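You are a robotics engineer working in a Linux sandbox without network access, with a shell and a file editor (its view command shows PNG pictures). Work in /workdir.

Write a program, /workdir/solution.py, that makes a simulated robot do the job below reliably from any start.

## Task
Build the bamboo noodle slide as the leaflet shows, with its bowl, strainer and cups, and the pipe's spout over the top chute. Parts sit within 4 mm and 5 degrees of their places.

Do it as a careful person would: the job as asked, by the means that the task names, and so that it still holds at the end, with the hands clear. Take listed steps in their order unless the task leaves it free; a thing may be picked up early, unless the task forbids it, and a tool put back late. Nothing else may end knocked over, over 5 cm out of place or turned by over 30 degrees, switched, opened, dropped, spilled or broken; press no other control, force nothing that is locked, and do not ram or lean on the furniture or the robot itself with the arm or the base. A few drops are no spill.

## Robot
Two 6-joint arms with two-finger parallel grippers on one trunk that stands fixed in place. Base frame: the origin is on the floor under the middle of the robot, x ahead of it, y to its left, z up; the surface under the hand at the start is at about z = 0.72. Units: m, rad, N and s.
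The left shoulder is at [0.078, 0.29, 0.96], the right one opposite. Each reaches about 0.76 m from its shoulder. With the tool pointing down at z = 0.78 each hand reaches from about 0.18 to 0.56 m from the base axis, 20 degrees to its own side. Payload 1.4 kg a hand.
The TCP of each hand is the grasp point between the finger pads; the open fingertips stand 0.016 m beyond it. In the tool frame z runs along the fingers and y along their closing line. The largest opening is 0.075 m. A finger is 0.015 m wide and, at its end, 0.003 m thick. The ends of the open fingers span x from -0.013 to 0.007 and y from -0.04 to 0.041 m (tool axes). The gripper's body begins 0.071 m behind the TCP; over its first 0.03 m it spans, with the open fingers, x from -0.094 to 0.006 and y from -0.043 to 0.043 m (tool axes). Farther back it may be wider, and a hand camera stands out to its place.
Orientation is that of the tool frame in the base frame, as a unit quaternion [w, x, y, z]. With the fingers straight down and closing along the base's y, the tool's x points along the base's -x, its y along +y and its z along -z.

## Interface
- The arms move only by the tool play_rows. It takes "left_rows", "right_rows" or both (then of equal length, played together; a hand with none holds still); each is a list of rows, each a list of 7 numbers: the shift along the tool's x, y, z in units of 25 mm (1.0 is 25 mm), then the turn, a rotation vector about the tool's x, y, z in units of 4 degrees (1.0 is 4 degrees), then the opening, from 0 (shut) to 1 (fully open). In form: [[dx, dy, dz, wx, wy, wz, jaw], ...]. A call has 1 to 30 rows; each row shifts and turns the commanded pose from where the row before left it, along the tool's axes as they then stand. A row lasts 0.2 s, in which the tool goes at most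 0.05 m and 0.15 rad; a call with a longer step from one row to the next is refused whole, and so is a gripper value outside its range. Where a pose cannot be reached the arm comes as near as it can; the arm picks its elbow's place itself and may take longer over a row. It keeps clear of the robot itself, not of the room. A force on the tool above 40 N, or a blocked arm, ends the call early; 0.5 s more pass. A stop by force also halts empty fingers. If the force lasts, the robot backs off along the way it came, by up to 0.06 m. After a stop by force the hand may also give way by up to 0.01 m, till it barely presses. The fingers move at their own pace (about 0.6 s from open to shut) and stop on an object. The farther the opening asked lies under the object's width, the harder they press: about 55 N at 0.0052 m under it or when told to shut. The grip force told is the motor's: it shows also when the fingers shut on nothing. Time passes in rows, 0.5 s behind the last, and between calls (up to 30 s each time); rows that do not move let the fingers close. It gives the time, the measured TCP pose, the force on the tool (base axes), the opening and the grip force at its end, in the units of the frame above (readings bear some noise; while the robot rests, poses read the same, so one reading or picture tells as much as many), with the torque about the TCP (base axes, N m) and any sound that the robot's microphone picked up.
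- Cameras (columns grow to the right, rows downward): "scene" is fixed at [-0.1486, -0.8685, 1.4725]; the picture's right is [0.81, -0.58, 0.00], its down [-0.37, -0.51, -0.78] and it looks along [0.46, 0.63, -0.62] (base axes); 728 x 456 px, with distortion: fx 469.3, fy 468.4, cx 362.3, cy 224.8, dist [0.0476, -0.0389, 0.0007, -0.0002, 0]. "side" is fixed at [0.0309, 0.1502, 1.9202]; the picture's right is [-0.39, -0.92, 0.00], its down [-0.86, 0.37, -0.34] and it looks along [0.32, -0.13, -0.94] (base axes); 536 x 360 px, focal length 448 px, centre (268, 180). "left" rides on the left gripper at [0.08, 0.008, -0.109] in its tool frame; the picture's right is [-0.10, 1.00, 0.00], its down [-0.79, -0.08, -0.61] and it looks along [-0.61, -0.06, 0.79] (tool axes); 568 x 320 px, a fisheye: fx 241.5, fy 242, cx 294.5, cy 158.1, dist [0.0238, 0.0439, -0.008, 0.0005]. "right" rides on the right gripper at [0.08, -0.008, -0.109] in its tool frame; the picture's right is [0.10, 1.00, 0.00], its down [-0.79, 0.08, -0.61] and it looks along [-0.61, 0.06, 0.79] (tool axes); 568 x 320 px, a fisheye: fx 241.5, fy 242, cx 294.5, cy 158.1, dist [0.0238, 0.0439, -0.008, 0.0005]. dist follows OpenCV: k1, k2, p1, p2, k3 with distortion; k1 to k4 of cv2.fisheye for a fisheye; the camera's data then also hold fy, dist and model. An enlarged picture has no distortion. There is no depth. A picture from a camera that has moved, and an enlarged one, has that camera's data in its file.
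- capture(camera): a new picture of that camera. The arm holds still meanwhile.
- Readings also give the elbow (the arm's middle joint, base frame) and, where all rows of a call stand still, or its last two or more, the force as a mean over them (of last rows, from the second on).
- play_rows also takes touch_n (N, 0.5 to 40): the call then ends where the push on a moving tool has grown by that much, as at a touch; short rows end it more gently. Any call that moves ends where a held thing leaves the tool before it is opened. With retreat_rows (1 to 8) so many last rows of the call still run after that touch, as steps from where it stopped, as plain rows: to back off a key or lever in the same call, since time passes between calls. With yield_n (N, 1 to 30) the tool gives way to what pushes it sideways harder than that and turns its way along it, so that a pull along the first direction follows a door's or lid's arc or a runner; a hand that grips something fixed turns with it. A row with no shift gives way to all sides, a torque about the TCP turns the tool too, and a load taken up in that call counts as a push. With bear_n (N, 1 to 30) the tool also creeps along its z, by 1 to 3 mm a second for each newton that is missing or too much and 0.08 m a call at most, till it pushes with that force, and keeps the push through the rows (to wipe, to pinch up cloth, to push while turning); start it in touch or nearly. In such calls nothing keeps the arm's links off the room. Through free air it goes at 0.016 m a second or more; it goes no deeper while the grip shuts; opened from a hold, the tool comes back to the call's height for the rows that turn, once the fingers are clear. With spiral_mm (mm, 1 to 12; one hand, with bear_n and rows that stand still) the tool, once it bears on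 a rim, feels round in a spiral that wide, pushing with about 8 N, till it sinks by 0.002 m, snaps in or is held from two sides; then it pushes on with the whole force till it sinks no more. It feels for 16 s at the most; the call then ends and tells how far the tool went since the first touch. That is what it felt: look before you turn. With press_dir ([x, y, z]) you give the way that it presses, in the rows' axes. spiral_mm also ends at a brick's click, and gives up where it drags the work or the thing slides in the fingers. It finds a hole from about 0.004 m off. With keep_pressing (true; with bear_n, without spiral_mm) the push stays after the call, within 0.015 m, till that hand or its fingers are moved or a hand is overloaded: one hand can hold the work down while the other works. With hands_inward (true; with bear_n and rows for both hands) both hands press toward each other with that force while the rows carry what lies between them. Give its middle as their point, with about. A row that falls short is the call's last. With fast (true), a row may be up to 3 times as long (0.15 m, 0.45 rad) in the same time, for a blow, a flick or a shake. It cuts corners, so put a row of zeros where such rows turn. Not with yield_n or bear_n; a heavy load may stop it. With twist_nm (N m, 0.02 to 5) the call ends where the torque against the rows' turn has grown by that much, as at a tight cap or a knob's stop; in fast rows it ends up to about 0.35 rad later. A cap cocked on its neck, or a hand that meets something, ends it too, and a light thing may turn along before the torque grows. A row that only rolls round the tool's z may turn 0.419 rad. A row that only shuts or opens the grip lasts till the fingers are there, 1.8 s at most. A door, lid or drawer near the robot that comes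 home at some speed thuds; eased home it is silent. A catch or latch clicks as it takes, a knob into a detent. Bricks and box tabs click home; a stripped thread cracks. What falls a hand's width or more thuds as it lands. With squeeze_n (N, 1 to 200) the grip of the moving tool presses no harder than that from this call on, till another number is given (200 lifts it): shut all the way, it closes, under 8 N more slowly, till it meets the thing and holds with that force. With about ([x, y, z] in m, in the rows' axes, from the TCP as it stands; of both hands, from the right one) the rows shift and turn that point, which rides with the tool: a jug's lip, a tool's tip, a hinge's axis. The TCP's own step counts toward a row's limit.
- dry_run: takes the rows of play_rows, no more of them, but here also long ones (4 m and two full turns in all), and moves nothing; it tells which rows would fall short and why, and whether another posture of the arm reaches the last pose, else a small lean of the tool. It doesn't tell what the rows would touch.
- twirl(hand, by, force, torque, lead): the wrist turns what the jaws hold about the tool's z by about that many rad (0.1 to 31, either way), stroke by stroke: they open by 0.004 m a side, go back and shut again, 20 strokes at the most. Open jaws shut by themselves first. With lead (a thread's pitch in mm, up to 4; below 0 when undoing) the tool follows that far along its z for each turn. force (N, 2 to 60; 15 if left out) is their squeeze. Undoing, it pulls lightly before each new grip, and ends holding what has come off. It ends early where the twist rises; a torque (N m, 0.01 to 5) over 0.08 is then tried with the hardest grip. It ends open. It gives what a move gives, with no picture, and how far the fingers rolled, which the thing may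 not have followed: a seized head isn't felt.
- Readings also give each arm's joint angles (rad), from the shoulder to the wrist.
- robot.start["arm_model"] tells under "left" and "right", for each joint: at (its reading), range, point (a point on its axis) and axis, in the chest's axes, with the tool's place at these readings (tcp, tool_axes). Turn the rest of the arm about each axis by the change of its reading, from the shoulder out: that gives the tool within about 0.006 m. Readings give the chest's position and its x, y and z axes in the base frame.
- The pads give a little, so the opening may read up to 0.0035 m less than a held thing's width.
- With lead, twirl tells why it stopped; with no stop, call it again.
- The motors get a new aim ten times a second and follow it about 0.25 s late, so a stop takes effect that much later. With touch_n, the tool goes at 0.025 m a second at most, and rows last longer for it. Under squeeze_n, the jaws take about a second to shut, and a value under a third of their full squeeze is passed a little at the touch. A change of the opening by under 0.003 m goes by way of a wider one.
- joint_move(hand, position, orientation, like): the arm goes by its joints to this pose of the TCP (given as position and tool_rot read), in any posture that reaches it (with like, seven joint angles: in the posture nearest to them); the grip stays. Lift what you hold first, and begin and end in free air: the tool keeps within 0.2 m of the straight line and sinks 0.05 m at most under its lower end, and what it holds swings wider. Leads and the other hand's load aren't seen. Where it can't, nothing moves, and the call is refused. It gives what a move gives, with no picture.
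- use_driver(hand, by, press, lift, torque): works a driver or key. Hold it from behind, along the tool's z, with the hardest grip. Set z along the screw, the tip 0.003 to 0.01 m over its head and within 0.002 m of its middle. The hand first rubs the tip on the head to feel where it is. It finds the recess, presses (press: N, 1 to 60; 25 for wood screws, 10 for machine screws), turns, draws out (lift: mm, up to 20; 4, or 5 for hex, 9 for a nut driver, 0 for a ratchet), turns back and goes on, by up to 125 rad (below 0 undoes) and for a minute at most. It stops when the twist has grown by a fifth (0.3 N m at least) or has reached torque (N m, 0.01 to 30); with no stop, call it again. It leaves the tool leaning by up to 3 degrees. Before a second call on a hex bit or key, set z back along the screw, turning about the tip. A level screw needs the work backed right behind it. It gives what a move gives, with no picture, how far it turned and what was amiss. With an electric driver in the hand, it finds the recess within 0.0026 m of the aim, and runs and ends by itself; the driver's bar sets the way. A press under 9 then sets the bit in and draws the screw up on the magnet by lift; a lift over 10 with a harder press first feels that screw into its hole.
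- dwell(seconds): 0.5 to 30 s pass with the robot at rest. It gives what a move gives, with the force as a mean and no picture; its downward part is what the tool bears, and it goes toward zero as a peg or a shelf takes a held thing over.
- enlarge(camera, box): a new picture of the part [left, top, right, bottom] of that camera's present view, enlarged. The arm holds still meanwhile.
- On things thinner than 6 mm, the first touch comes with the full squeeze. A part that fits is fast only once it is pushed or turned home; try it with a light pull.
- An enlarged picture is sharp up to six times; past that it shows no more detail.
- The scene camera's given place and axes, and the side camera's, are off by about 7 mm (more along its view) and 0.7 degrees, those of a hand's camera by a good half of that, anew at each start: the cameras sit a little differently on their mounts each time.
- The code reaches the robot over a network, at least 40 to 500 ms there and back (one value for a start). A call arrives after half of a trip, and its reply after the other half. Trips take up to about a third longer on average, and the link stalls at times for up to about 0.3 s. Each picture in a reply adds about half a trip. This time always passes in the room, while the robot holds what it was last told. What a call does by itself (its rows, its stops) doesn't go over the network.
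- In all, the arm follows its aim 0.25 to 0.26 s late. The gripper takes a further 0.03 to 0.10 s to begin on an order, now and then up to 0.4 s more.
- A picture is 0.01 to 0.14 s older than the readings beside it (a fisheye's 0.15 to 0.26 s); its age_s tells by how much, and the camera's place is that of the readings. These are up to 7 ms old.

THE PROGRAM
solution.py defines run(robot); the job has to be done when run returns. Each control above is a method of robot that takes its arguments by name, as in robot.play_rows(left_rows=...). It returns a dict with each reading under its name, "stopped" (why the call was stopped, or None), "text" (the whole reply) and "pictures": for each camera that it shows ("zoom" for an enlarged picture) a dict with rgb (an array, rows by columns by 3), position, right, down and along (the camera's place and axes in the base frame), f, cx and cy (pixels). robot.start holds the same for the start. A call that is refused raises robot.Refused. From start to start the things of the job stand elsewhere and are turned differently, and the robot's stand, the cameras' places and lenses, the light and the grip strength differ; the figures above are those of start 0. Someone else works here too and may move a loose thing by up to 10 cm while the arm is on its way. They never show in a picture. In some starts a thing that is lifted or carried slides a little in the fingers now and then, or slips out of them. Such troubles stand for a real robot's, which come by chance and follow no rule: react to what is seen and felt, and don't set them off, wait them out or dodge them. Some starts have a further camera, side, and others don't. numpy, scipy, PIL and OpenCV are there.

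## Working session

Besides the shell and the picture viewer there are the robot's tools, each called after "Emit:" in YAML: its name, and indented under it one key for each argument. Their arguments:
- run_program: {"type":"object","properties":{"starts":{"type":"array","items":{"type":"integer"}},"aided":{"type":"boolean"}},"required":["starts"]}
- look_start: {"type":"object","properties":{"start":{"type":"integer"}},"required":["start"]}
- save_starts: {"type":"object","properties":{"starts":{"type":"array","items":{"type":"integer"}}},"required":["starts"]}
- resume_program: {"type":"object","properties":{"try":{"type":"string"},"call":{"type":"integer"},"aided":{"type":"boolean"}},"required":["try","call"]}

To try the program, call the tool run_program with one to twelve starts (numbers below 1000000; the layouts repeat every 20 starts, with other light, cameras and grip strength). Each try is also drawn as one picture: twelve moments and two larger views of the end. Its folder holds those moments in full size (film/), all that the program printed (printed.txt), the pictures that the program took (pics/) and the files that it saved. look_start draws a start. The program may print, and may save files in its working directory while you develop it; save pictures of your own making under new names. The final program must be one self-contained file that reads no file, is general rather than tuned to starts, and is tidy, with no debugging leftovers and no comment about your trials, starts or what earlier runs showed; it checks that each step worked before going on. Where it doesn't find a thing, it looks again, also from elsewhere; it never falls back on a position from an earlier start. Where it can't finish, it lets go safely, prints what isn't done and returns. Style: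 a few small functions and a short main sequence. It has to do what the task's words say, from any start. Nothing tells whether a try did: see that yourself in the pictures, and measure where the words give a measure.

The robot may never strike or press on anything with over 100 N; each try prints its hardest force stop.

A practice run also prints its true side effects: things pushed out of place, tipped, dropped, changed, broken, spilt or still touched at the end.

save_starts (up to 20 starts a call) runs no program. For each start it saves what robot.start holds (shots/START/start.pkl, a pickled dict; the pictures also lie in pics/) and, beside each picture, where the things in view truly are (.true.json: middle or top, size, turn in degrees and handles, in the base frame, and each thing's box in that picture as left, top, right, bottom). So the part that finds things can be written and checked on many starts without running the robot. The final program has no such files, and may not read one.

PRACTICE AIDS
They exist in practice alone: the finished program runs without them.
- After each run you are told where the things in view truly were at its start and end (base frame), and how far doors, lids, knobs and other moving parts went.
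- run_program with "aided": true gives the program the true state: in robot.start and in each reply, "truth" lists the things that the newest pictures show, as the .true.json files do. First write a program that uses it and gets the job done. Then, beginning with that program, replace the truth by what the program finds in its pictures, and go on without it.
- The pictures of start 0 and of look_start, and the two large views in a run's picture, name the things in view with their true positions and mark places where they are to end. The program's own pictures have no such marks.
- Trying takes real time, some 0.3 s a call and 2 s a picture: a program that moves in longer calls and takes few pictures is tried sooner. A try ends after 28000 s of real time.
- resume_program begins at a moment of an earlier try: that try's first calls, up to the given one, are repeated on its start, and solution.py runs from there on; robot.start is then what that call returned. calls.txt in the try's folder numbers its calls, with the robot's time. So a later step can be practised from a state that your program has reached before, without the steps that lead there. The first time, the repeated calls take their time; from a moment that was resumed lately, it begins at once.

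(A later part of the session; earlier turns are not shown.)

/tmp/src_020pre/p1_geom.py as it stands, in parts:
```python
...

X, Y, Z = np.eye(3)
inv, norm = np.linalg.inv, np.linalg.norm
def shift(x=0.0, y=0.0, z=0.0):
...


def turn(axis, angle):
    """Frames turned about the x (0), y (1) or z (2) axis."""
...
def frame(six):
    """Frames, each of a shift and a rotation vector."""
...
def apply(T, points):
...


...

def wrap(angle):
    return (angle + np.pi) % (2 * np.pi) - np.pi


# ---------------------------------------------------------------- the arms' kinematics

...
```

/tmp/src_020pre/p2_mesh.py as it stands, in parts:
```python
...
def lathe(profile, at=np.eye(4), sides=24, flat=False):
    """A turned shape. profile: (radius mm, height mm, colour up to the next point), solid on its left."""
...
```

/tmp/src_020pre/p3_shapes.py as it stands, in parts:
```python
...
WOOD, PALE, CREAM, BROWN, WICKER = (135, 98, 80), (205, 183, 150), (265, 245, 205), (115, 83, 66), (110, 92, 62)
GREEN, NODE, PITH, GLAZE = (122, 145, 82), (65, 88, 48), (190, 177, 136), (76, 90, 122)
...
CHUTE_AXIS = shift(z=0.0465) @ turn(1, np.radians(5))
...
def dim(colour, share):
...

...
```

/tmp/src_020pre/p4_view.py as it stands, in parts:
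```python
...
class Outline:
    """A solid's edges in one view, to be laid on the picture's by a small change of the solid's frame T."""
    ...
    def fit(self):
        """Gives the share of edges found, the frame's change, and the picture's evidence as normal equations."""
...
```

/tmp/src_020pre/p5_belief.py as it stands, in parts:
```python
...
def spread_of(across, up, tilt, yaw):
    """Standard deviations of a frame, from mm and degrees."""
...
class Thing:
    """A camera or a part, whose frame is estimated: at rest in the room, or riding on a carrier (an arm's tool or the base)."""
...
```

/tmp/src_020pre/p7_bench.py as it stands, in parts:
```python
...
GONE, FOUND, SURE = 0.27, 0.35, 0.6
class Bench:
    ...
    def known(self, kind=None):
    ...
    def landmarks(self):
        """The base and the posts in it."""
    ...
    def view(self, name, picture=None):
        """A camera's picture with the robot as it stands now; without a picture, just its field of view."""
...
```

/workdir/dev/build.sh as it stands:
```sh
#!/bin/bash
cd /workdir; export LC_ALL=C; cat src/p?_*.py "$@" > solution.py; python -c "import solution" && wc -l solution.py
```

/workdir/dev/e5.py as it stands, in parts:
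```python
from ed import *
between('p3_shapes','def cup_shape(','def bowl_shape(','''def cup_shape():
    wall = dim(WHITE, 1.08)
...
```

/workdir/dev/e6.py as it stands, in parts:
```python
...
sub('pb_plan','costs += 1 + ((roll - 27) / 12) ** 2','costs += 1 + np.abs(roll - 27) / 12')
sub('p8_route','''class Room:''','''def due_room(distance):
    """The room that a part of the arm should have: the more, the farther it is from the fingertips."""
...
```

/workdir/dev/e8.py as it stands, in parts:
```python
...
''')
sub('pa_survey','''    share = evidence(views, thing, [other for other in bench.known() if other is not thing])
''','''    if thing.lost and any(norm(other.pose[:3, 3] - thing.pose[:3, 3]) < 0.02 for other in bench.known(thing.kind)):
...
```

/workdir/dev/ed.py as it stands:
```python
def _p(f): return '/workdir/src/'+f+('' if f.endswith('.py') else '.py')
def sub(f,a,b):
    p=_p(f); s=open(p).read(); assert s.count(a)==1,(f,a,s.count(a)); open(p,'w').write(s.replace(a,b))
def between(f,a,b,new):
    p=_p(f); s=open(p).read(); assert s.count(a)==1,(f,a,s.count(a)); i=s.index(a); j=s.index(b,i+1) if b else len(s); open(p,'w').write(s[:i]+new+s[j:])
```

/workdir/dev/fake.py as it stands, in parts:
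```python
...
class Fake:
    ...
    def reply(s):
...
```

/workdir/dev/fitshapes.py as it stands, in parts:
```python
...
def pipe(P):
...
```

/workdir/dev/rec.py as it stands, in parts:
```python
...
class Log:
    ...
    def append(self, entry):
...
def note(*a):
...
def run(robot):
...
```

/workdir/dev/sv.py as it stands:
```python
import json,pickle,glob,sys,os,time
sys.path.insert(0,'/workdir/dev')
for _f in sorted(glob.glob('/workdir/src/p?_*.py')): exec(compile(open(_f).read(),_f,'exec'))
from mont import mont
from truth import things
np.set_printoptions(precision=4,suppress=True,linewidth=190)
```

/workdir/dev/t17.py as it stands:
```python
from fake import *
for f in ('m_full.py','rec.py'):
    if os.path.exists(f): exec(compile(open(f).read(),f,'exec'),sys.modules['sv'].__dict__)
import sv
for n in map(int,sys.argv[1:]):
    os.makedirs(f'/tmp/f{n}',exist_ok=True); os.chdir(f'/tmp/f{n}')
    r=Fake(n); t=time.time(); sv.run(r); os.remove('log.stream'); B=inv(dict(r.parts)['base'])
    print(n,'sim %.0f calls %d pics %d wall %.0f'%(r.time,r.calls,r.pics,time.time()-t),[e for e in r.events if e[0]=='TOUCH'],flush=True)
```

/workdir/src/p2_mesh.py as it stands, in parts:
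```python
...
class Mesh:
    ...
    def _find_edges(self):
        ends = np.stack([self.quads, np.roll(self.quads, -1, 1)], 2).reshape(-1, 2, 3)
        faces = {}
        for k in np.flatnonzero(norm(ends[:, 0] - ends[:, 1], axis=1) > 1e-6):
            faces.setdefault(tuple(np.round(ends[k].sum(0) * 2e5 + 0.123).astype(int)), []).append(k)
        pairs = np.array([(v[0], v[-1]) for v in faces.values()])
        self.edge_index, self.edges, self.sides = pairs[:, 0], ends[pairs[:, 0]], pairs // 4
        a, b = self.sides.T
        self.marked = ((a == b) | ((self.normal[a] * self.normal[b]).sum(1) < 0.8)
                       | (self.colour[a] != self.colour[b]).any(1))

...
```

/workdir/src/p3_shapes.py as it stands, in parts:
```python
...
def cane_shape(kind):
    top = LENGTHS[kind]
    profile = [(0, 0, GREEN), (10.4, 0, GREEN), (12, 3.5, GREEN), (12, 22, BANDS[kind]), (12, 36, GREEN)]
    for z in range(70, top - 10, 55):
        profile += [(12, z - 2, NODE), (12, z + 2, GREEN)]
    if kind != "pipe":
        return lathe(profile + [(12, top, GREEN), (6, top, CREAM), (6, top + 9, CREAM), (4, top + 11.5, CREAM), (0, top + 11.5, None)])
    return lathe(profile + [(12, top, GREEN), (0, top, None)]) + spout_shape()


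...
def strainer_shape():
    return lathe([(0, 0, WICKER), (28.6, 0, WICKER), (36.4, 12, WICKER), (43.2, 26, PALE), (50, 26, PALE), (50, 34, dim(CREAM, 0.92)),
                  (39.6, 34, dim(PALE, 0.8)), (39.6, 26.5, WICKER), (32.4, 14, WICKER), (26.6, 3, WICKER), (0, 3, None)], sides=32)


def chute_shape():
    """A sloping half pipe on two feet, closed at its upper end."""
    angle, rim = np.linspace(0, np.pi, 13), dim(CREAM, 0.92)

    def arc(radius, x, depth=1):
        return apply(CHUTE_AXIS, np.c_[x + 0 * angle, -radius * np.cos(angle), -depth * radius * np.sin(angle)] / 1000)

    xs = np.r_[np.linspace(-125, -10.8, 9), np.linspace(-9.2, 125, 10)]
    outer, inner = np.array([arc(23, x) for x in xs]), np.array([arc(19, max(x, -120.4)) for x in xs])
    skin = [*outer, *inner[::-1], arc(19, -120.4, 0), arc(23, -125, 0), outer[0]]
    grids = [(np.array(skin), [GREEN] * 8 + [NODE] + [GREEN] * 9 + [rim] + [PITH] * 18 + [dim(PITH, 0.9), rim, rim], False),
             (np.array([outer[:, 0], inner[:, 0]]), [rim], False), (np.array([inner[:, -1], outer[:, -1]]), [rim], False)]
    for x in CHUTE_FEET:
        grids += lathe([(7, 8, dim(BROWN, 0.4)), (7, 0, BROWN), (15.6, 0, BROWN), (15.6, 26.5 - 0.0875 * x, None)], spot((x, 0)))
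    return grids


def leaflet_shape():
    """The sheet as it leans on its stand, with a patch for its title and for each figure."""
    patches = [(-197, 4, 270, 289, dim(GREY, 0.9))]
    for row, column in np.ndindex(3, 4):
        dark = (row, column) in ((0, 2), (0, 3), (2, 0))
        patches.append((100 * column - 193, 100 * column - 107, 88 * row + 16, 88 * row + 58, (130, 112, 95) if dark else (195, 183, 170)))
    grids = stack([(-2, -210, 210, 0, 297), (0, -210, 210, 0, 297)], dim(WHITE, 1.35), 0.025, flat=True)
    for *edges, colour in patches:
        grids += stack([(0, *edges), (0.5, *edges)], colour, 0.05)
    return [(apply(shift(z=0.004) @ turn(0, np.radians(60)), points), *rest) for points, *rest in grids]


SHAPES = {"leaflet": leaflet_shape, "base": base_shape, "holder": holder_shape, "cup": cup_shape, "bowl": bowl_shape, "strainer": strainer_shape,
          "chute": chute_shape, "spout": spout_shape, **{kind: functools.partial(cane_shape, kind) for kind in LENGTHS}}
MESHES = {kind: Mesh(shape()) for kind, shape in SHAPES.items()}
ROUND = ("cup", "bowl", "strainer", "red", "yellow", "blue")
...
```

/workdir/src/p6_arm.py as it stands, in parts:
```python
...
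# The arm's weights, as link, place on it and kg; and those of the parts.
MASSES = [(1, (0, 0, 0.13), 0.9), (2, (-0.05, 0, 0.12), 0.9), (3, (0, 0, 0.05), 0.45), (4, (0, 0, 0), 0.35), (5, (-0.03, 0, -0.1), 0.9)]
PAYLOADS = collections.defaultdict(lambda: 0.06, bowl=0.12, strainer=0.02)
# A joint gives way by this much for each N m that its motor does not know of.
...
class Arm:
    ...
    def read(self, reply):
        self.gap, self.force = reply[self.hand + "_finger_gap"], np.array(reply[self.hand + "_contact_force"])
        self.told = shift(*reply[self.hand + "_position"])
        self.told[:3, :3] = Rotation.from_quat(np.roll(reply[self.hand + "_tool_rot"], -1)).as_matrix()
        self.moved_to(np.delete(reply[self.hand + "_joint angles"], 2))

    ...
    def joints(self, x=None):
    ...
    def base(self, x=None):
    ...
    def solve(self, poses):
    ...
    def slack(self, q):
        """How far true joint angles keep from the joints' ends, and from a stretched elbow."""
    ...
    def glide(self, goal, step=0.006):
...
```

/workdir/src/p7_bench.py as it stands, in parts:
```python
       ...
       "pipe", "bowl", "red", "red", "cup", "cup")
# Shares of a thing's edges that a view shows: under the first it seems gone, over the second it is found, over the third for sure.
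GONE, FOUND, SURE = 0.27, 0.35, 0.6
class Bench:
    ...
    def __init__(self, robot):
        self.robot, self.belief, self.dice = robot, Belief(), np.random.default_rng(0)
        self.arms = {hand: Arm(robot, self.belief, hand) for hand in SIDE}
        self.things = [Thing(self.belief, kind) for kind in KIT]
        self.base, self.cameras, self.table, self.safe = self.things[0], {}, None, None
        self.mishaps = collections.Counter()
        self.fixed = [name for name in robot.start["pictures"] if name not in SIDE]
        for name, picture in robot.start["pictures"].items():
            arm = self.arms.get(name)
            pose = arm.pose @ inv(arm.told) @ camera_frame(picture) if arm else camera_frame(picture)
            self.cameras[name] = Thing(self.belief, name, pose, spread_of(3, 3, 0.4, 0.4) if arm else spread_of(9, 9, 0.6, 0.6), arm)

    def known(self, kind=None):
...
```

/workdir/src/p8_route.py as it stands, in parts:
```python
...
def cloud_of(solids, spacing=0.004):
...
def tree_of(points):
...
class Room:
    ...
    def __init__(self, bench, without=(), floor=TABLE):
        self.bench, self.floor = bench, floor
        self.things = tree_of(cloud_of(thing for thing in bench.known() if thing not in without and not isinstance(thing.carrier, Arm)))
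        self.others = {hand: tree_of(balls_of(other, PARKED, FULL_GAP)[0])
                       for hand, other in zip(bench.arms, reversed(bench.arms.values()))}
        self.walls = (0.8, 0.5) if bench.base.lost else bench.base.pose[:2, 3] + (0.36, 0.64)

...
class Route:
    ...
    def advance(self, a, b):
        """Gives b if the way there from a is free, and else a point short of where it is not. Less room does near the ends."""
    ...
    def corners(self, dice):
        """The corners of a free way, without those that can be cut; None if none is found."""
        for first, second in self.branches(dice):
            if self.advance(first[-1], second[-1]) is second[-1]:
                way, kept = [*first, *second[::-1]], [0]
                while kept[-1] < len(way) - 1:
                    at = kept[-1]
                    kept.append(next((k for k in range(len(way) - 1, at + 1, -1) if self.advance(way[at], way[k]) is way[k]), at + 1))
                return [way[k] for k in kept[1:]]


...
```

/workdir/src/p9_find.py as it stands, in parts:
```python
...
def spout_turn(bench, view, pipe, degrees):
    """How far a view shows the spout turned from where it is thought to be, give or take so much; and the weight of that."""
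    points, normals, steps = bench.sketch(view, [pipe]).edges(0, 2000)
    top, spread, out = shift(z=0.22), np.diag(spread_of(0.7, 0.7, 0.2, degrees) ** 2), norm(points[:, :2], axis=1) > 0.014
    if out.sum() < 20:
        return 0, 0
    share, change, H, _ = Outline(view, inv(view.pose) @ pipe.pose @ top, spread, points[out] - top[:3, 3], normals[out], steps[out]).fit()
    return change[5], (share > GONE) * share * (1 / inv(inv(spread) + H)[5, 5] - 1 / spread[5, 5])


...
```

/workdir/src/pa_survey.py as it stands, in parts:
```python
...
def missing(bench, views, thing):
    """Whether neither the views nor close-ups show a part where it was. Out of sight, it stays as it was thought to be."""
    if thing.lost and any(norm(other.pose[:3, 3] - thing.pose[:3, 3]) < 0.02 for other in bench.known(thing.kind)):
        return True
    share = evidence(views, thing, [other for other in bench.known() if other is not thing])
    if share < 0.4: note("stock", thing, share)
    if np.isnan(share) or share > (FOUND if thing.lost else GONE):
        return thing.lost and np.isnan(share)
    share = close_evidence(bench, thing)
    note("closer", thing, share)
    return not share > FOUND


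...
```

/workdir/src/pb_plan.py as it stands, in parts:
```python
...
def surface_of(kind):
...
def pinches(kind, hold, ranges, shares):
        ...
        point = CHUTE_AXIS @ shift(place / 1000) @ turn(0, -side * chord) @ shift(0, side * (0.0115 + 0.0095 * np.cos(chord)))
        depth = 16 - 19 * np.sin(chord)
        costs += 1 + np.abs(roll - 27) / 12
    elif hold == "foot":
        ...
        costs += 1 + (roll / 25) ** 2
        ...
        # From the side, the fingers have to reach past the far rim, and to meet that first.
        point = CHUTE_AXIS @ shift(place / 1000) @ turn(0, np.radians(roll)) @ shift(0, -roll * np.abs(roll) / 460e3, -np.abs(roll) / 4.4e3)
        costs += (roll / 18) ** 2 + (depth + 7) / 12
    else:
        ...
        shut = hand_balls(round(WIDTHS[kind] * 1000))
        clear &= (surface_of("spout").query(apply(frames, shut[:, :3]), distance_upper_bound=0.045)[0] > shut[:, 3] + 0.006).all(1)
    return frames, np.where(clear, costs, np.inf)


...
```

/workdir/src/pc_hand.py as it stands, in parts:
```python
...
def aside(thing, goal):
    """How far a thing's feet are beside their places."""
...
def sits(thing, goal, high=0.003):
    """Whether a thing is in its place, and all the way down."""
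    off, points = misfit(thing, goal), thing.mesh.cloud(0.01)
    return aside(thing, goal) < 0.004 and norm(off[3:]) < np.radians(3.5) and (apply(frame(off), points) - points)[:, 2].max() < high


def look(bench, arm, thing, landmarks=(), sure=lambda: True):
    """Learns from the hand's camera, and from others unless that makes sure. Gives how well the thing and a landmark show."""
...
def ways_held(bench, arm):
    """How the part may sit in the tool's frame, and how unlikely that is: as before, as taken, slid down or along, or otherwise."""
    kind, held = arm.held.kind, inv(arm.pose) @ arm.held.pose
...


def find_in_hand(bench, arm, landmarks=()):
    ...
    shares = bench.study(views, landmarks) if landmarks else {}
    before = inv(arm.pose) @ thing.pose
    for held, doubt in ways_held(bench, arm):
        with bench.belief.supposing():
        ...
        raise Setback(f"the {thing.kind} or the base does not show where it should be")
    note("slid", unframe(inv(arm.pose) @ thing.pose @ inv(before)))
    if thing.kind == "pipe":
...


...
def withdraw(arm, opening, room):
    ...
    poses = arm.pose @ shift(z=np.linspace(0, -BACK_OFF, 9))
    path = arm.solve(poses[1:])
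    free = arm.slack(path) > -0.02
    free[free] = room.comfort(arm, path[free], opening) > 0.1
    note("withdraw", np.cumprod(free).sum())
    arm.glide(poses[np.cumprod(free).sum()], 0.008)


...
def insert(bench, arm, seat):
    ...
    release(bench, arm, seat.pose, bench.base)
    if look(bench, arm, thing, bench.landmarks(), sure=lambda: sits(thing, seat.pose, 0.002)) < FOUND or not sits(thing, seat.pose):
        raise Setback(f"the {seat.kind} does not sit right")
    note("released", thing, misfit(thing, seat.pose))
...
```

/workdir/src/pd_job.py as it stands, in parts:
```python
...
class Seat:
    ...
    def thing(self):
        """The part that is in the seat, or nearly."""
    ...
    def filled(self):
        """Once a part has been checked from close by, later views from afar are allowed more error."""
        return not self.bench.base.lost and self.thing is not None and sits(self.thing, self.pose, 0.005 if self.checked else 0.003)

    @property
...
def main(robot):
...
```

```bash
cd /workdir/dev; export OMP_NUM_THREADS=1; cat > e10.py <<'E'
from ed import *
sub('p3_shapes','''        return lathe(profile + [(12, top, GREEN), (6, top, CREAM), (6, top + 9, CREAM), (4, top + 11.5, CREAM), (0, top + 11.5, None)])
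''','''        peg = [(6, top, CREAM), (6, top + 9, CREAM), (4, top + 11.5, CREAM), (0, top + 11.5, None)]
        return lathe(profile + [(12, top, GREEN)] + peg)
''')
between('p3_shapes','    return lathe([(0, 0, WICKER)','\n\ndef chute_shape','''    return lathe([(0, 0, WICKER), (28.6, 0, WICKER), (36.4, 12, WICKER), (43.2, 26, PALE), (50, 26, PALE),
                  (50, 34, dim(CREAM, 0.92)), (39.6, 34, dim(PALE, 0.8)), (39.6, 26.5, WICKER), (32.4, 14, WICKER),
                  (26.6, 3, WICKER), (0, 3, None)], sides=32)
''')
sub('p3_shapes','''        dark = (row, column) in ((0, 2), (0, 3), (2, 0))
        patches.append((100 * column - 193, 100 * column - 107, 88 * row + 16, 88 * row + 58, (130, 112, 95) if dark else (195, 183, 170)))
''','''        colour = (130, 112, 95) if (row, column) in ((0, 2), (0, 3), (2, 0)) else (195, 183, 170)
        patches.append((100 * column - 193, 100 * column - 107, 88 * row + 16, 88 * row + 58, colour))
''')
sub('p3_shapes','''"bowl": bowl_shape, "strainer": strainer_shape,
          "chute": chute_shape, "spout": spout_shape, **{''','''"bowl": bowl_shape,
          "strainer": strainer_shape, "chute": chute_shape, "spout": spout_shape,
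          **{''')
sub('p6_arm','(3, (0, 0, 0.05), 0.45), (4, (0, 0, 0), 0.35), (5,','(3, (0, 0, 0.05), 0.45), (4, (0, 0, 0), 0.35),\n          (5,')
sub('p7_bench',"# Shares of a thing's edges that a view shows: under the first it seems gone, over the second it is found, over the third for sure.","# Shares of a thing's edges that a view shows: under the first it seems gone, over the others it is found.")
sub('p7_bench','''            self.cameras[name] = Thing(self.belief, name, pose, spread_of(3, 3, 0.4, 0.4) if arm else spread_of(9, 9, 0.6, 0.6), arm)
''','''            spread = spread_of(3, 3, 0.4, 0.4) if arm else spread_of(9, 9, 0.6, 0.6)
            self.cameras[name] = Thing(self.belief, name, pose, spread, arm)
''')
sub('p8_route','''        self.things = tree_of(cloud_of(thing for thing in bench.known() if thing not in without and not isinstance(thing.carrier, Arm)))
''','''        resting = [thing for thing in bench.known() if not isinstance(thing.carrier, Arm)]
        self.things = tree_of(cloud_of(thing for thing in resting if thing not in without))
''')
sub('p8_route','''                    at = kept[-1]
                    kept.append(next((k for k in range(len(way) - 1, at + 1, -1) if self.advance(way[at], way[k]) is way[k]), at + 1))
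''','''                    at = kept[-1]
                    cuts = (k for k in range(len(way) - 1, at + 1, -1) if self.advance(way[at], way[k]) is way[k])
                    kept.append(next(cuts, at + 1))
''')
sub('p9_find','''    share, change, H, _ = Outline(view, inv(view.pose) @ pipe.pose @ top, spread, points[out] - top[:3, 3], normals[out], steps[out]).fit()
''','''    outline = Outline(view, inv(view.pose) @ pipe.pose @ top, spread, points[out] - top[:3, 3], normals[out], steps[out])
    share, change, H, _ = outline.fit()
''')
sub('pb_plan','''        point = CHUTE_AXIS @ shift(place / 1000) @ turn(0, np.radians(roll)) @ shift(0, -roll * np.abs(roll) / 460e3, -np.abs(roll) / 4.4e3)
''','''        farther = shift(0, -roll * np.abs(roll) / 460e3, -np.abs(roll) / 4.4e3)
        point = CHUTE_AXIS @ shift(place / 1000) @ turn(0, np.radians(roll)) @ farther
''')
sub('pb_plan','''        clear &= (surface_of("spout").query(apply(frames, shut[:, :3]), distance_upper_bound=0.045)[0] > shut[:, 3] + 0.006).all(1)
''','''        gaps = surface_of("spout").query(apply(frames, shut[:, :3]), distance_upper_bound=0.045)[0] - shut[:, 3]
        clear &= (gaps > 0.006).all(1)
''')
sub('pc_hand','''    return aside(thing, goal) < 0.004 and norm(off[3:]) < np.radians(3.5) and (apply(frame(off), points) - points)[:, 2].max() < high
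''','''    raised = (apply(frame(off), points) - points)[:, 2].max()
    return aside(thing, goal) < 0.004 and norm(off[3:]) < np.radians(3.5) and raised < high
''')
sub('pc_hand','''"""How the part may sit in the tool's frame, and how unlikely that is: as before, as taken, slid down or along, or otherwise."""''','''"""How the part may sit in the tool's frame, and how unlikely that is: as before, as taken, or slid in some way."""''')
sub('pc_hand','''    if look(bench, arm, thing, bench.landmarks(), sure=lambda: sits(thing, seat.pose, 0.002)) < FOUND or not sits(thing, seat.pose):
''','''    shown = look(bench, arm, thing, bench.landmarks(), sure=lambda: sits(thing, seat.pose, 0.002))
    if shown < FOUND or not sits(thing, seat.pose):
''')
sub('pd_job','''        return not self.bench.base.lost and self.thing is not None and sits(self.thing, self.pose, 0.005 if self.checked else 0.003)
''','''        if self.bench.base.lost or self.thing is None:
            return False
        return sits(self.thing, self.pose, 0.005 if self.checked else 0.003)
''')
sub('pa_survey','    if share < 0.4: note("stock", thing, share)\n','    note("stock", thing, share) if share < 0.4 else 0\n')
sub('pc_hand','    before = inv(arm.pose) @ thing.pose\n','    note_before = inv(arm.pose) @ thing.pose\n')
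sub('pc_hand','@ inv(before)))','@ inv(note_before)))')
E
PYTHONPATH=. python e10.py; cat > final.sh <<'E'
#!/bin/bash
cd /workdir; export LC_ALL=C; cat src/p?_*.py | grep -v '^ *note[(_]' | sed 's/^def main(robot)/def run(robot)/' > ${1:-solution.py}; rm -rf __pycache__; wc -l ${1:-solution.py}; grep -n "note\b" ${1:-solution.py}
E
chmod +x final.sh; ./final.sh /tmp/final.py; python - <<'E'
import ast,collections,re
s=open('/tmp/final.py').read(); t=ast.parse(s)
names=collections.Counter(re.findall(r'[A-Za-z_]\w*',s))
for n in ast.walk(t):
    for x in ([n.name] if isinstance(n,(ast.FunctionDef,ast.ClassDef)) else [n.id] if isinstance(n,ast.Name) and isinstance(n.ctx,ast.Store) else [n.attr] if isinstance(n,ast.Attribute) and isinstance(n.ctx,ast.Store) else [n.arg] if isinstance(n,ast.arg) else [n.asname or n.name] if isinstance(n,ast.alias) else []):
        if names[x]==1: print('once',x)
print(max(len(l) for l in s.split('\n')))
import symtable,builtins
g={sy.get_name() for sy in symtable.symtable(s,'f','exec').get_symbols() if sy.is_assigned() or sy.is_imported() or sy.is_namespace()}
def walk(tb):
    for sy in tb.get_symbols():
        if sy.is_global() and sy.get_name() not in g and not hasattr(builtins,sy.get_name()): print('undefined',tb.get_name(),sy.get_name())
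    for c in tb.get_children(): walk(c)
walk(symtable.symtable(s,'f','exec'))
E
(timeout 500 python t17.py 4 > /tmp/a6.txt 2>&1 &); timeout 500 python t17.py 16 2>&1 | tail -5; sleep 20; cat /tmp/a6.txt; grep -h "withdraw\|way round" /tmp/f16/notes.txt /tmp/f4/notes.txt | awk '{printf "%s %s %s %s %s| ", $3,$4,$5,$6,$7}'
```

```text
1986 /tmp/final.py
1883:    """Sets down what a hand still holds, and takes note of what it has lost."""
once wrap
once Y
once edge_index
once force
130
Setback: the right arm does not reach there
The slide is built.
16 sim 655 calls 195 pics 307 wall 235 []
The slide is built.
4 sim 681 calls 209 pics 311 wall 237 [('TOUCH', 'right', 'chute', np.float64(-0.8)), ('TOUCH', 'right', 'chute', np.float64(-0.8)), ('TOUCH', 'right', 'blue', np.float64(0.5))]
withdraw 8   | withdraw 8   | withdraw 8   | withdraw 8   | withdraw 8   | withdraw 8   | withdraw 8   | withdraw 8   | withdraw 8   | withdraw 8   | withdraw 8   | withdraw 8   | withdraw 8   | withdraw 8   | withdraw 8   | way round red 0.898 0.51| withdraw 8   | withdraw 8   | withdraw 8   | withdraw 8   | withdraw 8   | way round red 0.836 0.499| way round red 0.99 0.539| withdraw 8   | withdraw 8   | withdraw 8   | withdraw 8   | withdraw 8   | withdraw 8   | withdraw 8   | withdraw 0   | withdraw 8   | withdraw 8   | withdraw 8   | 
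```

```bash
cd /workdir/dev; grep -v " see " /tmp/f4/notes.txt | grep -B12 -A8 "withdraw 0" | cut -c1-150; echo; grep -v " see " /tmp/f16/notes.txt | grep -B5 -A6 "SETBACK" | cut -c1-150; grep -n "TOUCH" -B8 -A3 fake.py | cut -c1-260
```

```text
383 510s released blue [-0.3 -0.7 -2.5 | 0.9 -0.7 -0.0]
387 510s move blue right 7.28 blue [-4.8 2.8 139.9 | 32.6 121.5 -17.0] True
394 525s at grasp [0.1 -0.2 -0.4 | 0.1 0.0 -0.1]
395 525s gap 0.0238
399 528s in hand blue 3 5 0.96 0.96 0.9 0.63 0.17 0.957
399 528s slid [-0.8 -0.1 0.8 | -0.0 0.1 0.2]
405 537s in hand blue 3 5 0.96 0.96 0.59 0.24 0.17 0.959
405 537s slid [0.8 -0.1 -1.1 | 0.1 -0.2 -0.2]
407 540s ran up blue [-0.9 -0.2 27.9 | -0.1 0.0 -0.0] [0. 0.]
408 543s lowered blue [-0.5 -1.9 6.0 | -0.4 -0.1 0.0] [0 0 0]
409 545s pressed blue [-0.8 -1.3 -4.1 | -0.2 -0.0 0.0] [0 0 0]
410 545s seen down blue [-1.2 -2.3 -4.4 | -0.5 -0.1 0.0]
411 546s withdraw 0
413 548s released blue [-0.9 -2.1 -3.4 | 0.9 0.5 0.0]
417 548s move chute left 3.28 wall [-32.2 -18.4 41.8 | 18.9 127.7 33.8] True
424 564s at grasp [-0.4 0.2 0.2 | 0.0 -0.1 -0.0]
425 565s gap 0.00664
429 567s in hand chute 3 5 0.98 0.98 0.78 0.74 0.33 0.984
429 567s slid [0.9 0.1 0.6 | -0.4 0.3 0.2]
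434 574s in hand chute 3 5 0.96 0.96 0.73 0.3 0.23 0.965
434 574s slid [-0.0 -0.0 -0.2 | 0.0 -0.0 -0.1]

393 526s pressed chute [0.1 -0.9 -1.5 | -0.2 0.1 0.0] [0 0 0]
394 526s seen down chute [1.5 -0.5 -0.1 | 0.1 0.1 -0.1]
395 527s withdraw 8
397 530s released chute [0.8 -0.7 -0.4 | -0.2 0.3 0.1]
401 530s move pipe right 10.1 pipe [2.3 1.9 135.1 | 47.1 -128.1 19.5] False
409 542s SETBACK the right arm does not reach there
413 542s move pipe right 8.65 pipe [-7.8 5.8 185.7 | 38.6 116.8 -21.6] False
428 560s at grasp [-0.3 -0.6 -0.5 | 0.1 -0.1 -0.1]
429 561s gap 0.0239
433 563s in hand pipe 3 5 0.95 0.95 0.62 0.3 0.31 0.952
433 563s slid [-0.6 -0.4 -0.4 | 0.2 0.0 0.0]
441 574s in hand pipe 3 5 0.94 0.93 0.64 0.57 0.26 0.938
46-            s.jaws(h,r[6]*.075); F=s.frames(h)
47-            if a['held'] is not None: a['held'][0][1]=F[5]@a['held'][1]
48-            G=[*LIMB_BALLS,(5,hand_balls(round(a['gap']*1e3)))]; C=np.concatenate([apply(F[l],b[:,:3]) for l,b in G]); R=np.concatenate([b[:,3] for l,b in G])
49-            for p in s.parts:
50-                if a['held'] is None or p is not a['held'][0]:
51-                    near=C[norm(C-p[1][:3,3],axis=1)<.4]
52-                    if len(near): worst=min(worst,((TREES[p[0]].query(apply(inv(p[1]),C),distance_upper_bound=.05)[0]-R).min(),p[0]))
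53-            worst=min(worst,((C[:,2]-R).min()-TABLE,'table'))
54:        if worst[0]<0.0005: s.events.append(('TOUCH',h,worst[1],round(worst[0]*1e3,1)))
55-        return s.reply()
56-    def joint_move(s,hand,position,orientation,like):
57-        T=shift(*position); T[:3,:3]=Rotation.from_quat(np.roll(orientation,-1)).as_matrix(); s.A[hand]['cmd']=T; return s.reply()
```

```bash
cd /workdir/dev; export OMP_NUM_THREADS=1; cat > e11.py <<'E'
from ed import *
sub('pc_hand','''    path = arm.solve(poses[1:])
    free = arm.slack(path) > -0.02
    free[free] = room.comfort(arm, path[free], opening) > 0.1
    note("withdraw", np.cumprod(free).sum())
    arm.glide(poses[np.cumprod(free).sum()], 0.008)
''','''    path = arm.solve(poses[1:])
    comfort = room.comfort(arm, np.r_[[arm.joints()], path[np.logical_and.accumulate(arm.slack(path) > -0.02)]], opening)
    steps = np.logical_and.accumulate(comfort[1:] > min(0.1, comfort[0] - 0.2)).sum()
    note("withdraw", steps, comfort)
    arm.glide(poses[steps], 0.008)
''')
sub('p1_geom','''def wrap(angle):
    return (angle + np.pi) % (2 * np.pi) - np.pi


''','')
sub('p1_geom','X, Y, Z = np.eye(3)','X, Z = np.eye(3)[[0, 2]]')
sub('p2_mesh','self.edge_index, self.edges, self.sides = pairs[:, 0], ends[pairs[:, 0]], pairs // 4','self.edges, self.sides = ends[pairs[:, 0]], pairs // 4')
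sub('p6_arm','''        self.gap, self.force = reply[self.hand + "_finger_gap"], np.array(reply[self.hand + "_contact_force"])
''','''        self.gap = reply[self.hand + "_finger_gap"]
        note_force = self.force = np.array(reply[self.hand + "_contact_force"])
''')
sub('pd_job','and takes note of what it has lost','and gives up what it has lost')
E
PYTHONPATH=. python e11.py; cat sv.py; cat >> sv.py <<'E'

Y=np.eye(3)[1]
def wrap(a): return (a+np.pi)%(2*np.pi)-np.pi
E
tail -c 200 ../src/p1_geom.py; timeout 500 python t17.py 4 2>&1 | tail -4; grep -h "withdraw" /tmp/f4/notes.txt | cut -c1-100
```

```text
import json,pickle,glob,sys,os,time
sys.path.insert(0,'/workdir/dev')
for _f in sorted(glob.glob('/workdir/src/p?_*.py')): exec(compile(open(_f).read(),_f,'exec'))
from mont import mont
from truth import things
np.set_printoptions(precision=4,suppress=True,linewidth=190)
swing, shoulder, elbow, pitch - shoulder - elbow,
                     np.pi / 2 - s * np.arcsin(np.clip(M[..., 1, 2], -1, 1)),
                     s * np.arctan2(M[..., 1, 0], M[..., 1, 1])], -1)


The slide is built.
4 sim 683 calls 209 pics 311 wall 235 [('TOUCH', 'right', 'chute', np.float64(-0.8)), ('TOUCH', 'right', 'chute', np.float64(-0.8))]
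49 80s withdraw 8 [1.3 1.3 1.3 1.3 1.3 1.3 1.3 1.3 1.3]
77 115s withdraw 8 [1.3 1.3 1.3 1.3 1.3 1.3 1.3 1.3 1.3]
106 153s withdraw 8 [1.3 1.3 1.3 1.3 1.3 1.3 1.3 1.3 1.3]
134 186s withdraw 8 [1.2 1.3 1.3 1.3 1.3 1.3 1.3 1.3 1.3]
161 222s withdraw 8 [0.7 1.3 1.3 1.3 1.3 1.3 1.3 1.3 1.3]
191 262s withdraw 8 [1.1 1.3 1.3 1.3 1.3 1.3 1.3 1.3 1.3]
220 299s withdraw 8 [1.3 1.3 1.3 1.3 1.3 1.3 1.3 1.3 1.3]
250 338s withdraw 8 [0.9 1.2 1.3 1.3 1.3 1.3 1.3 1.3 1.3]
279 374s withdraw 8 [0.4 0.4 0.5 0.5 0.4 0.9 1.3 1.3 1.3]
326 430s withdraw 8 [1.3 1.3 1.3 1.3 1.3 1.3 1.3 1.3 1.3]
353 469s withdraw 8 [1.3 1.3 1.3 1.3 1.3 1.3 1.3 1.3 1.3]
381 507s withdraw 8 [1.3 1.3 1.3 1.3 1.3 1.3 1.3 1.3 1.3]
411 546s withdraw 8 [0.1 0.1 0.2 0.2 0.2 0.4 0.9 1.3 1.3]
440 585s withdraw 8 [1.3 1.3 1.3 1.3 1.3 1.3 1.3 1.3 1.3]
478 627s withdraw 8 [1.3 1.3 1.3 1.3 1.3 1.3 1.3 1.3 1.3]
528 673s withdraw 8 [1.1 1.3 1.3 1.3 1.3 1.3 1.3 1.3 1.3]
```

```bash
cd /workdir; pgrep -af "t17|t7[3-7]" ; rm -rf /tmp/src_021; cp -r src /tmp/src_021; dev/final.sh /tmp/final.py && python -c "import ast;ast.parse(open('/tmp/final.py').read())"; dev/build.sh dev/rec.py; rm -rf __pycache__; grep -c "forced drop" solution.py; ls runs | tail -2
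```

```text
1982 /tmp/final.py
2044 solution.py
0
020_start414
020_start415
```

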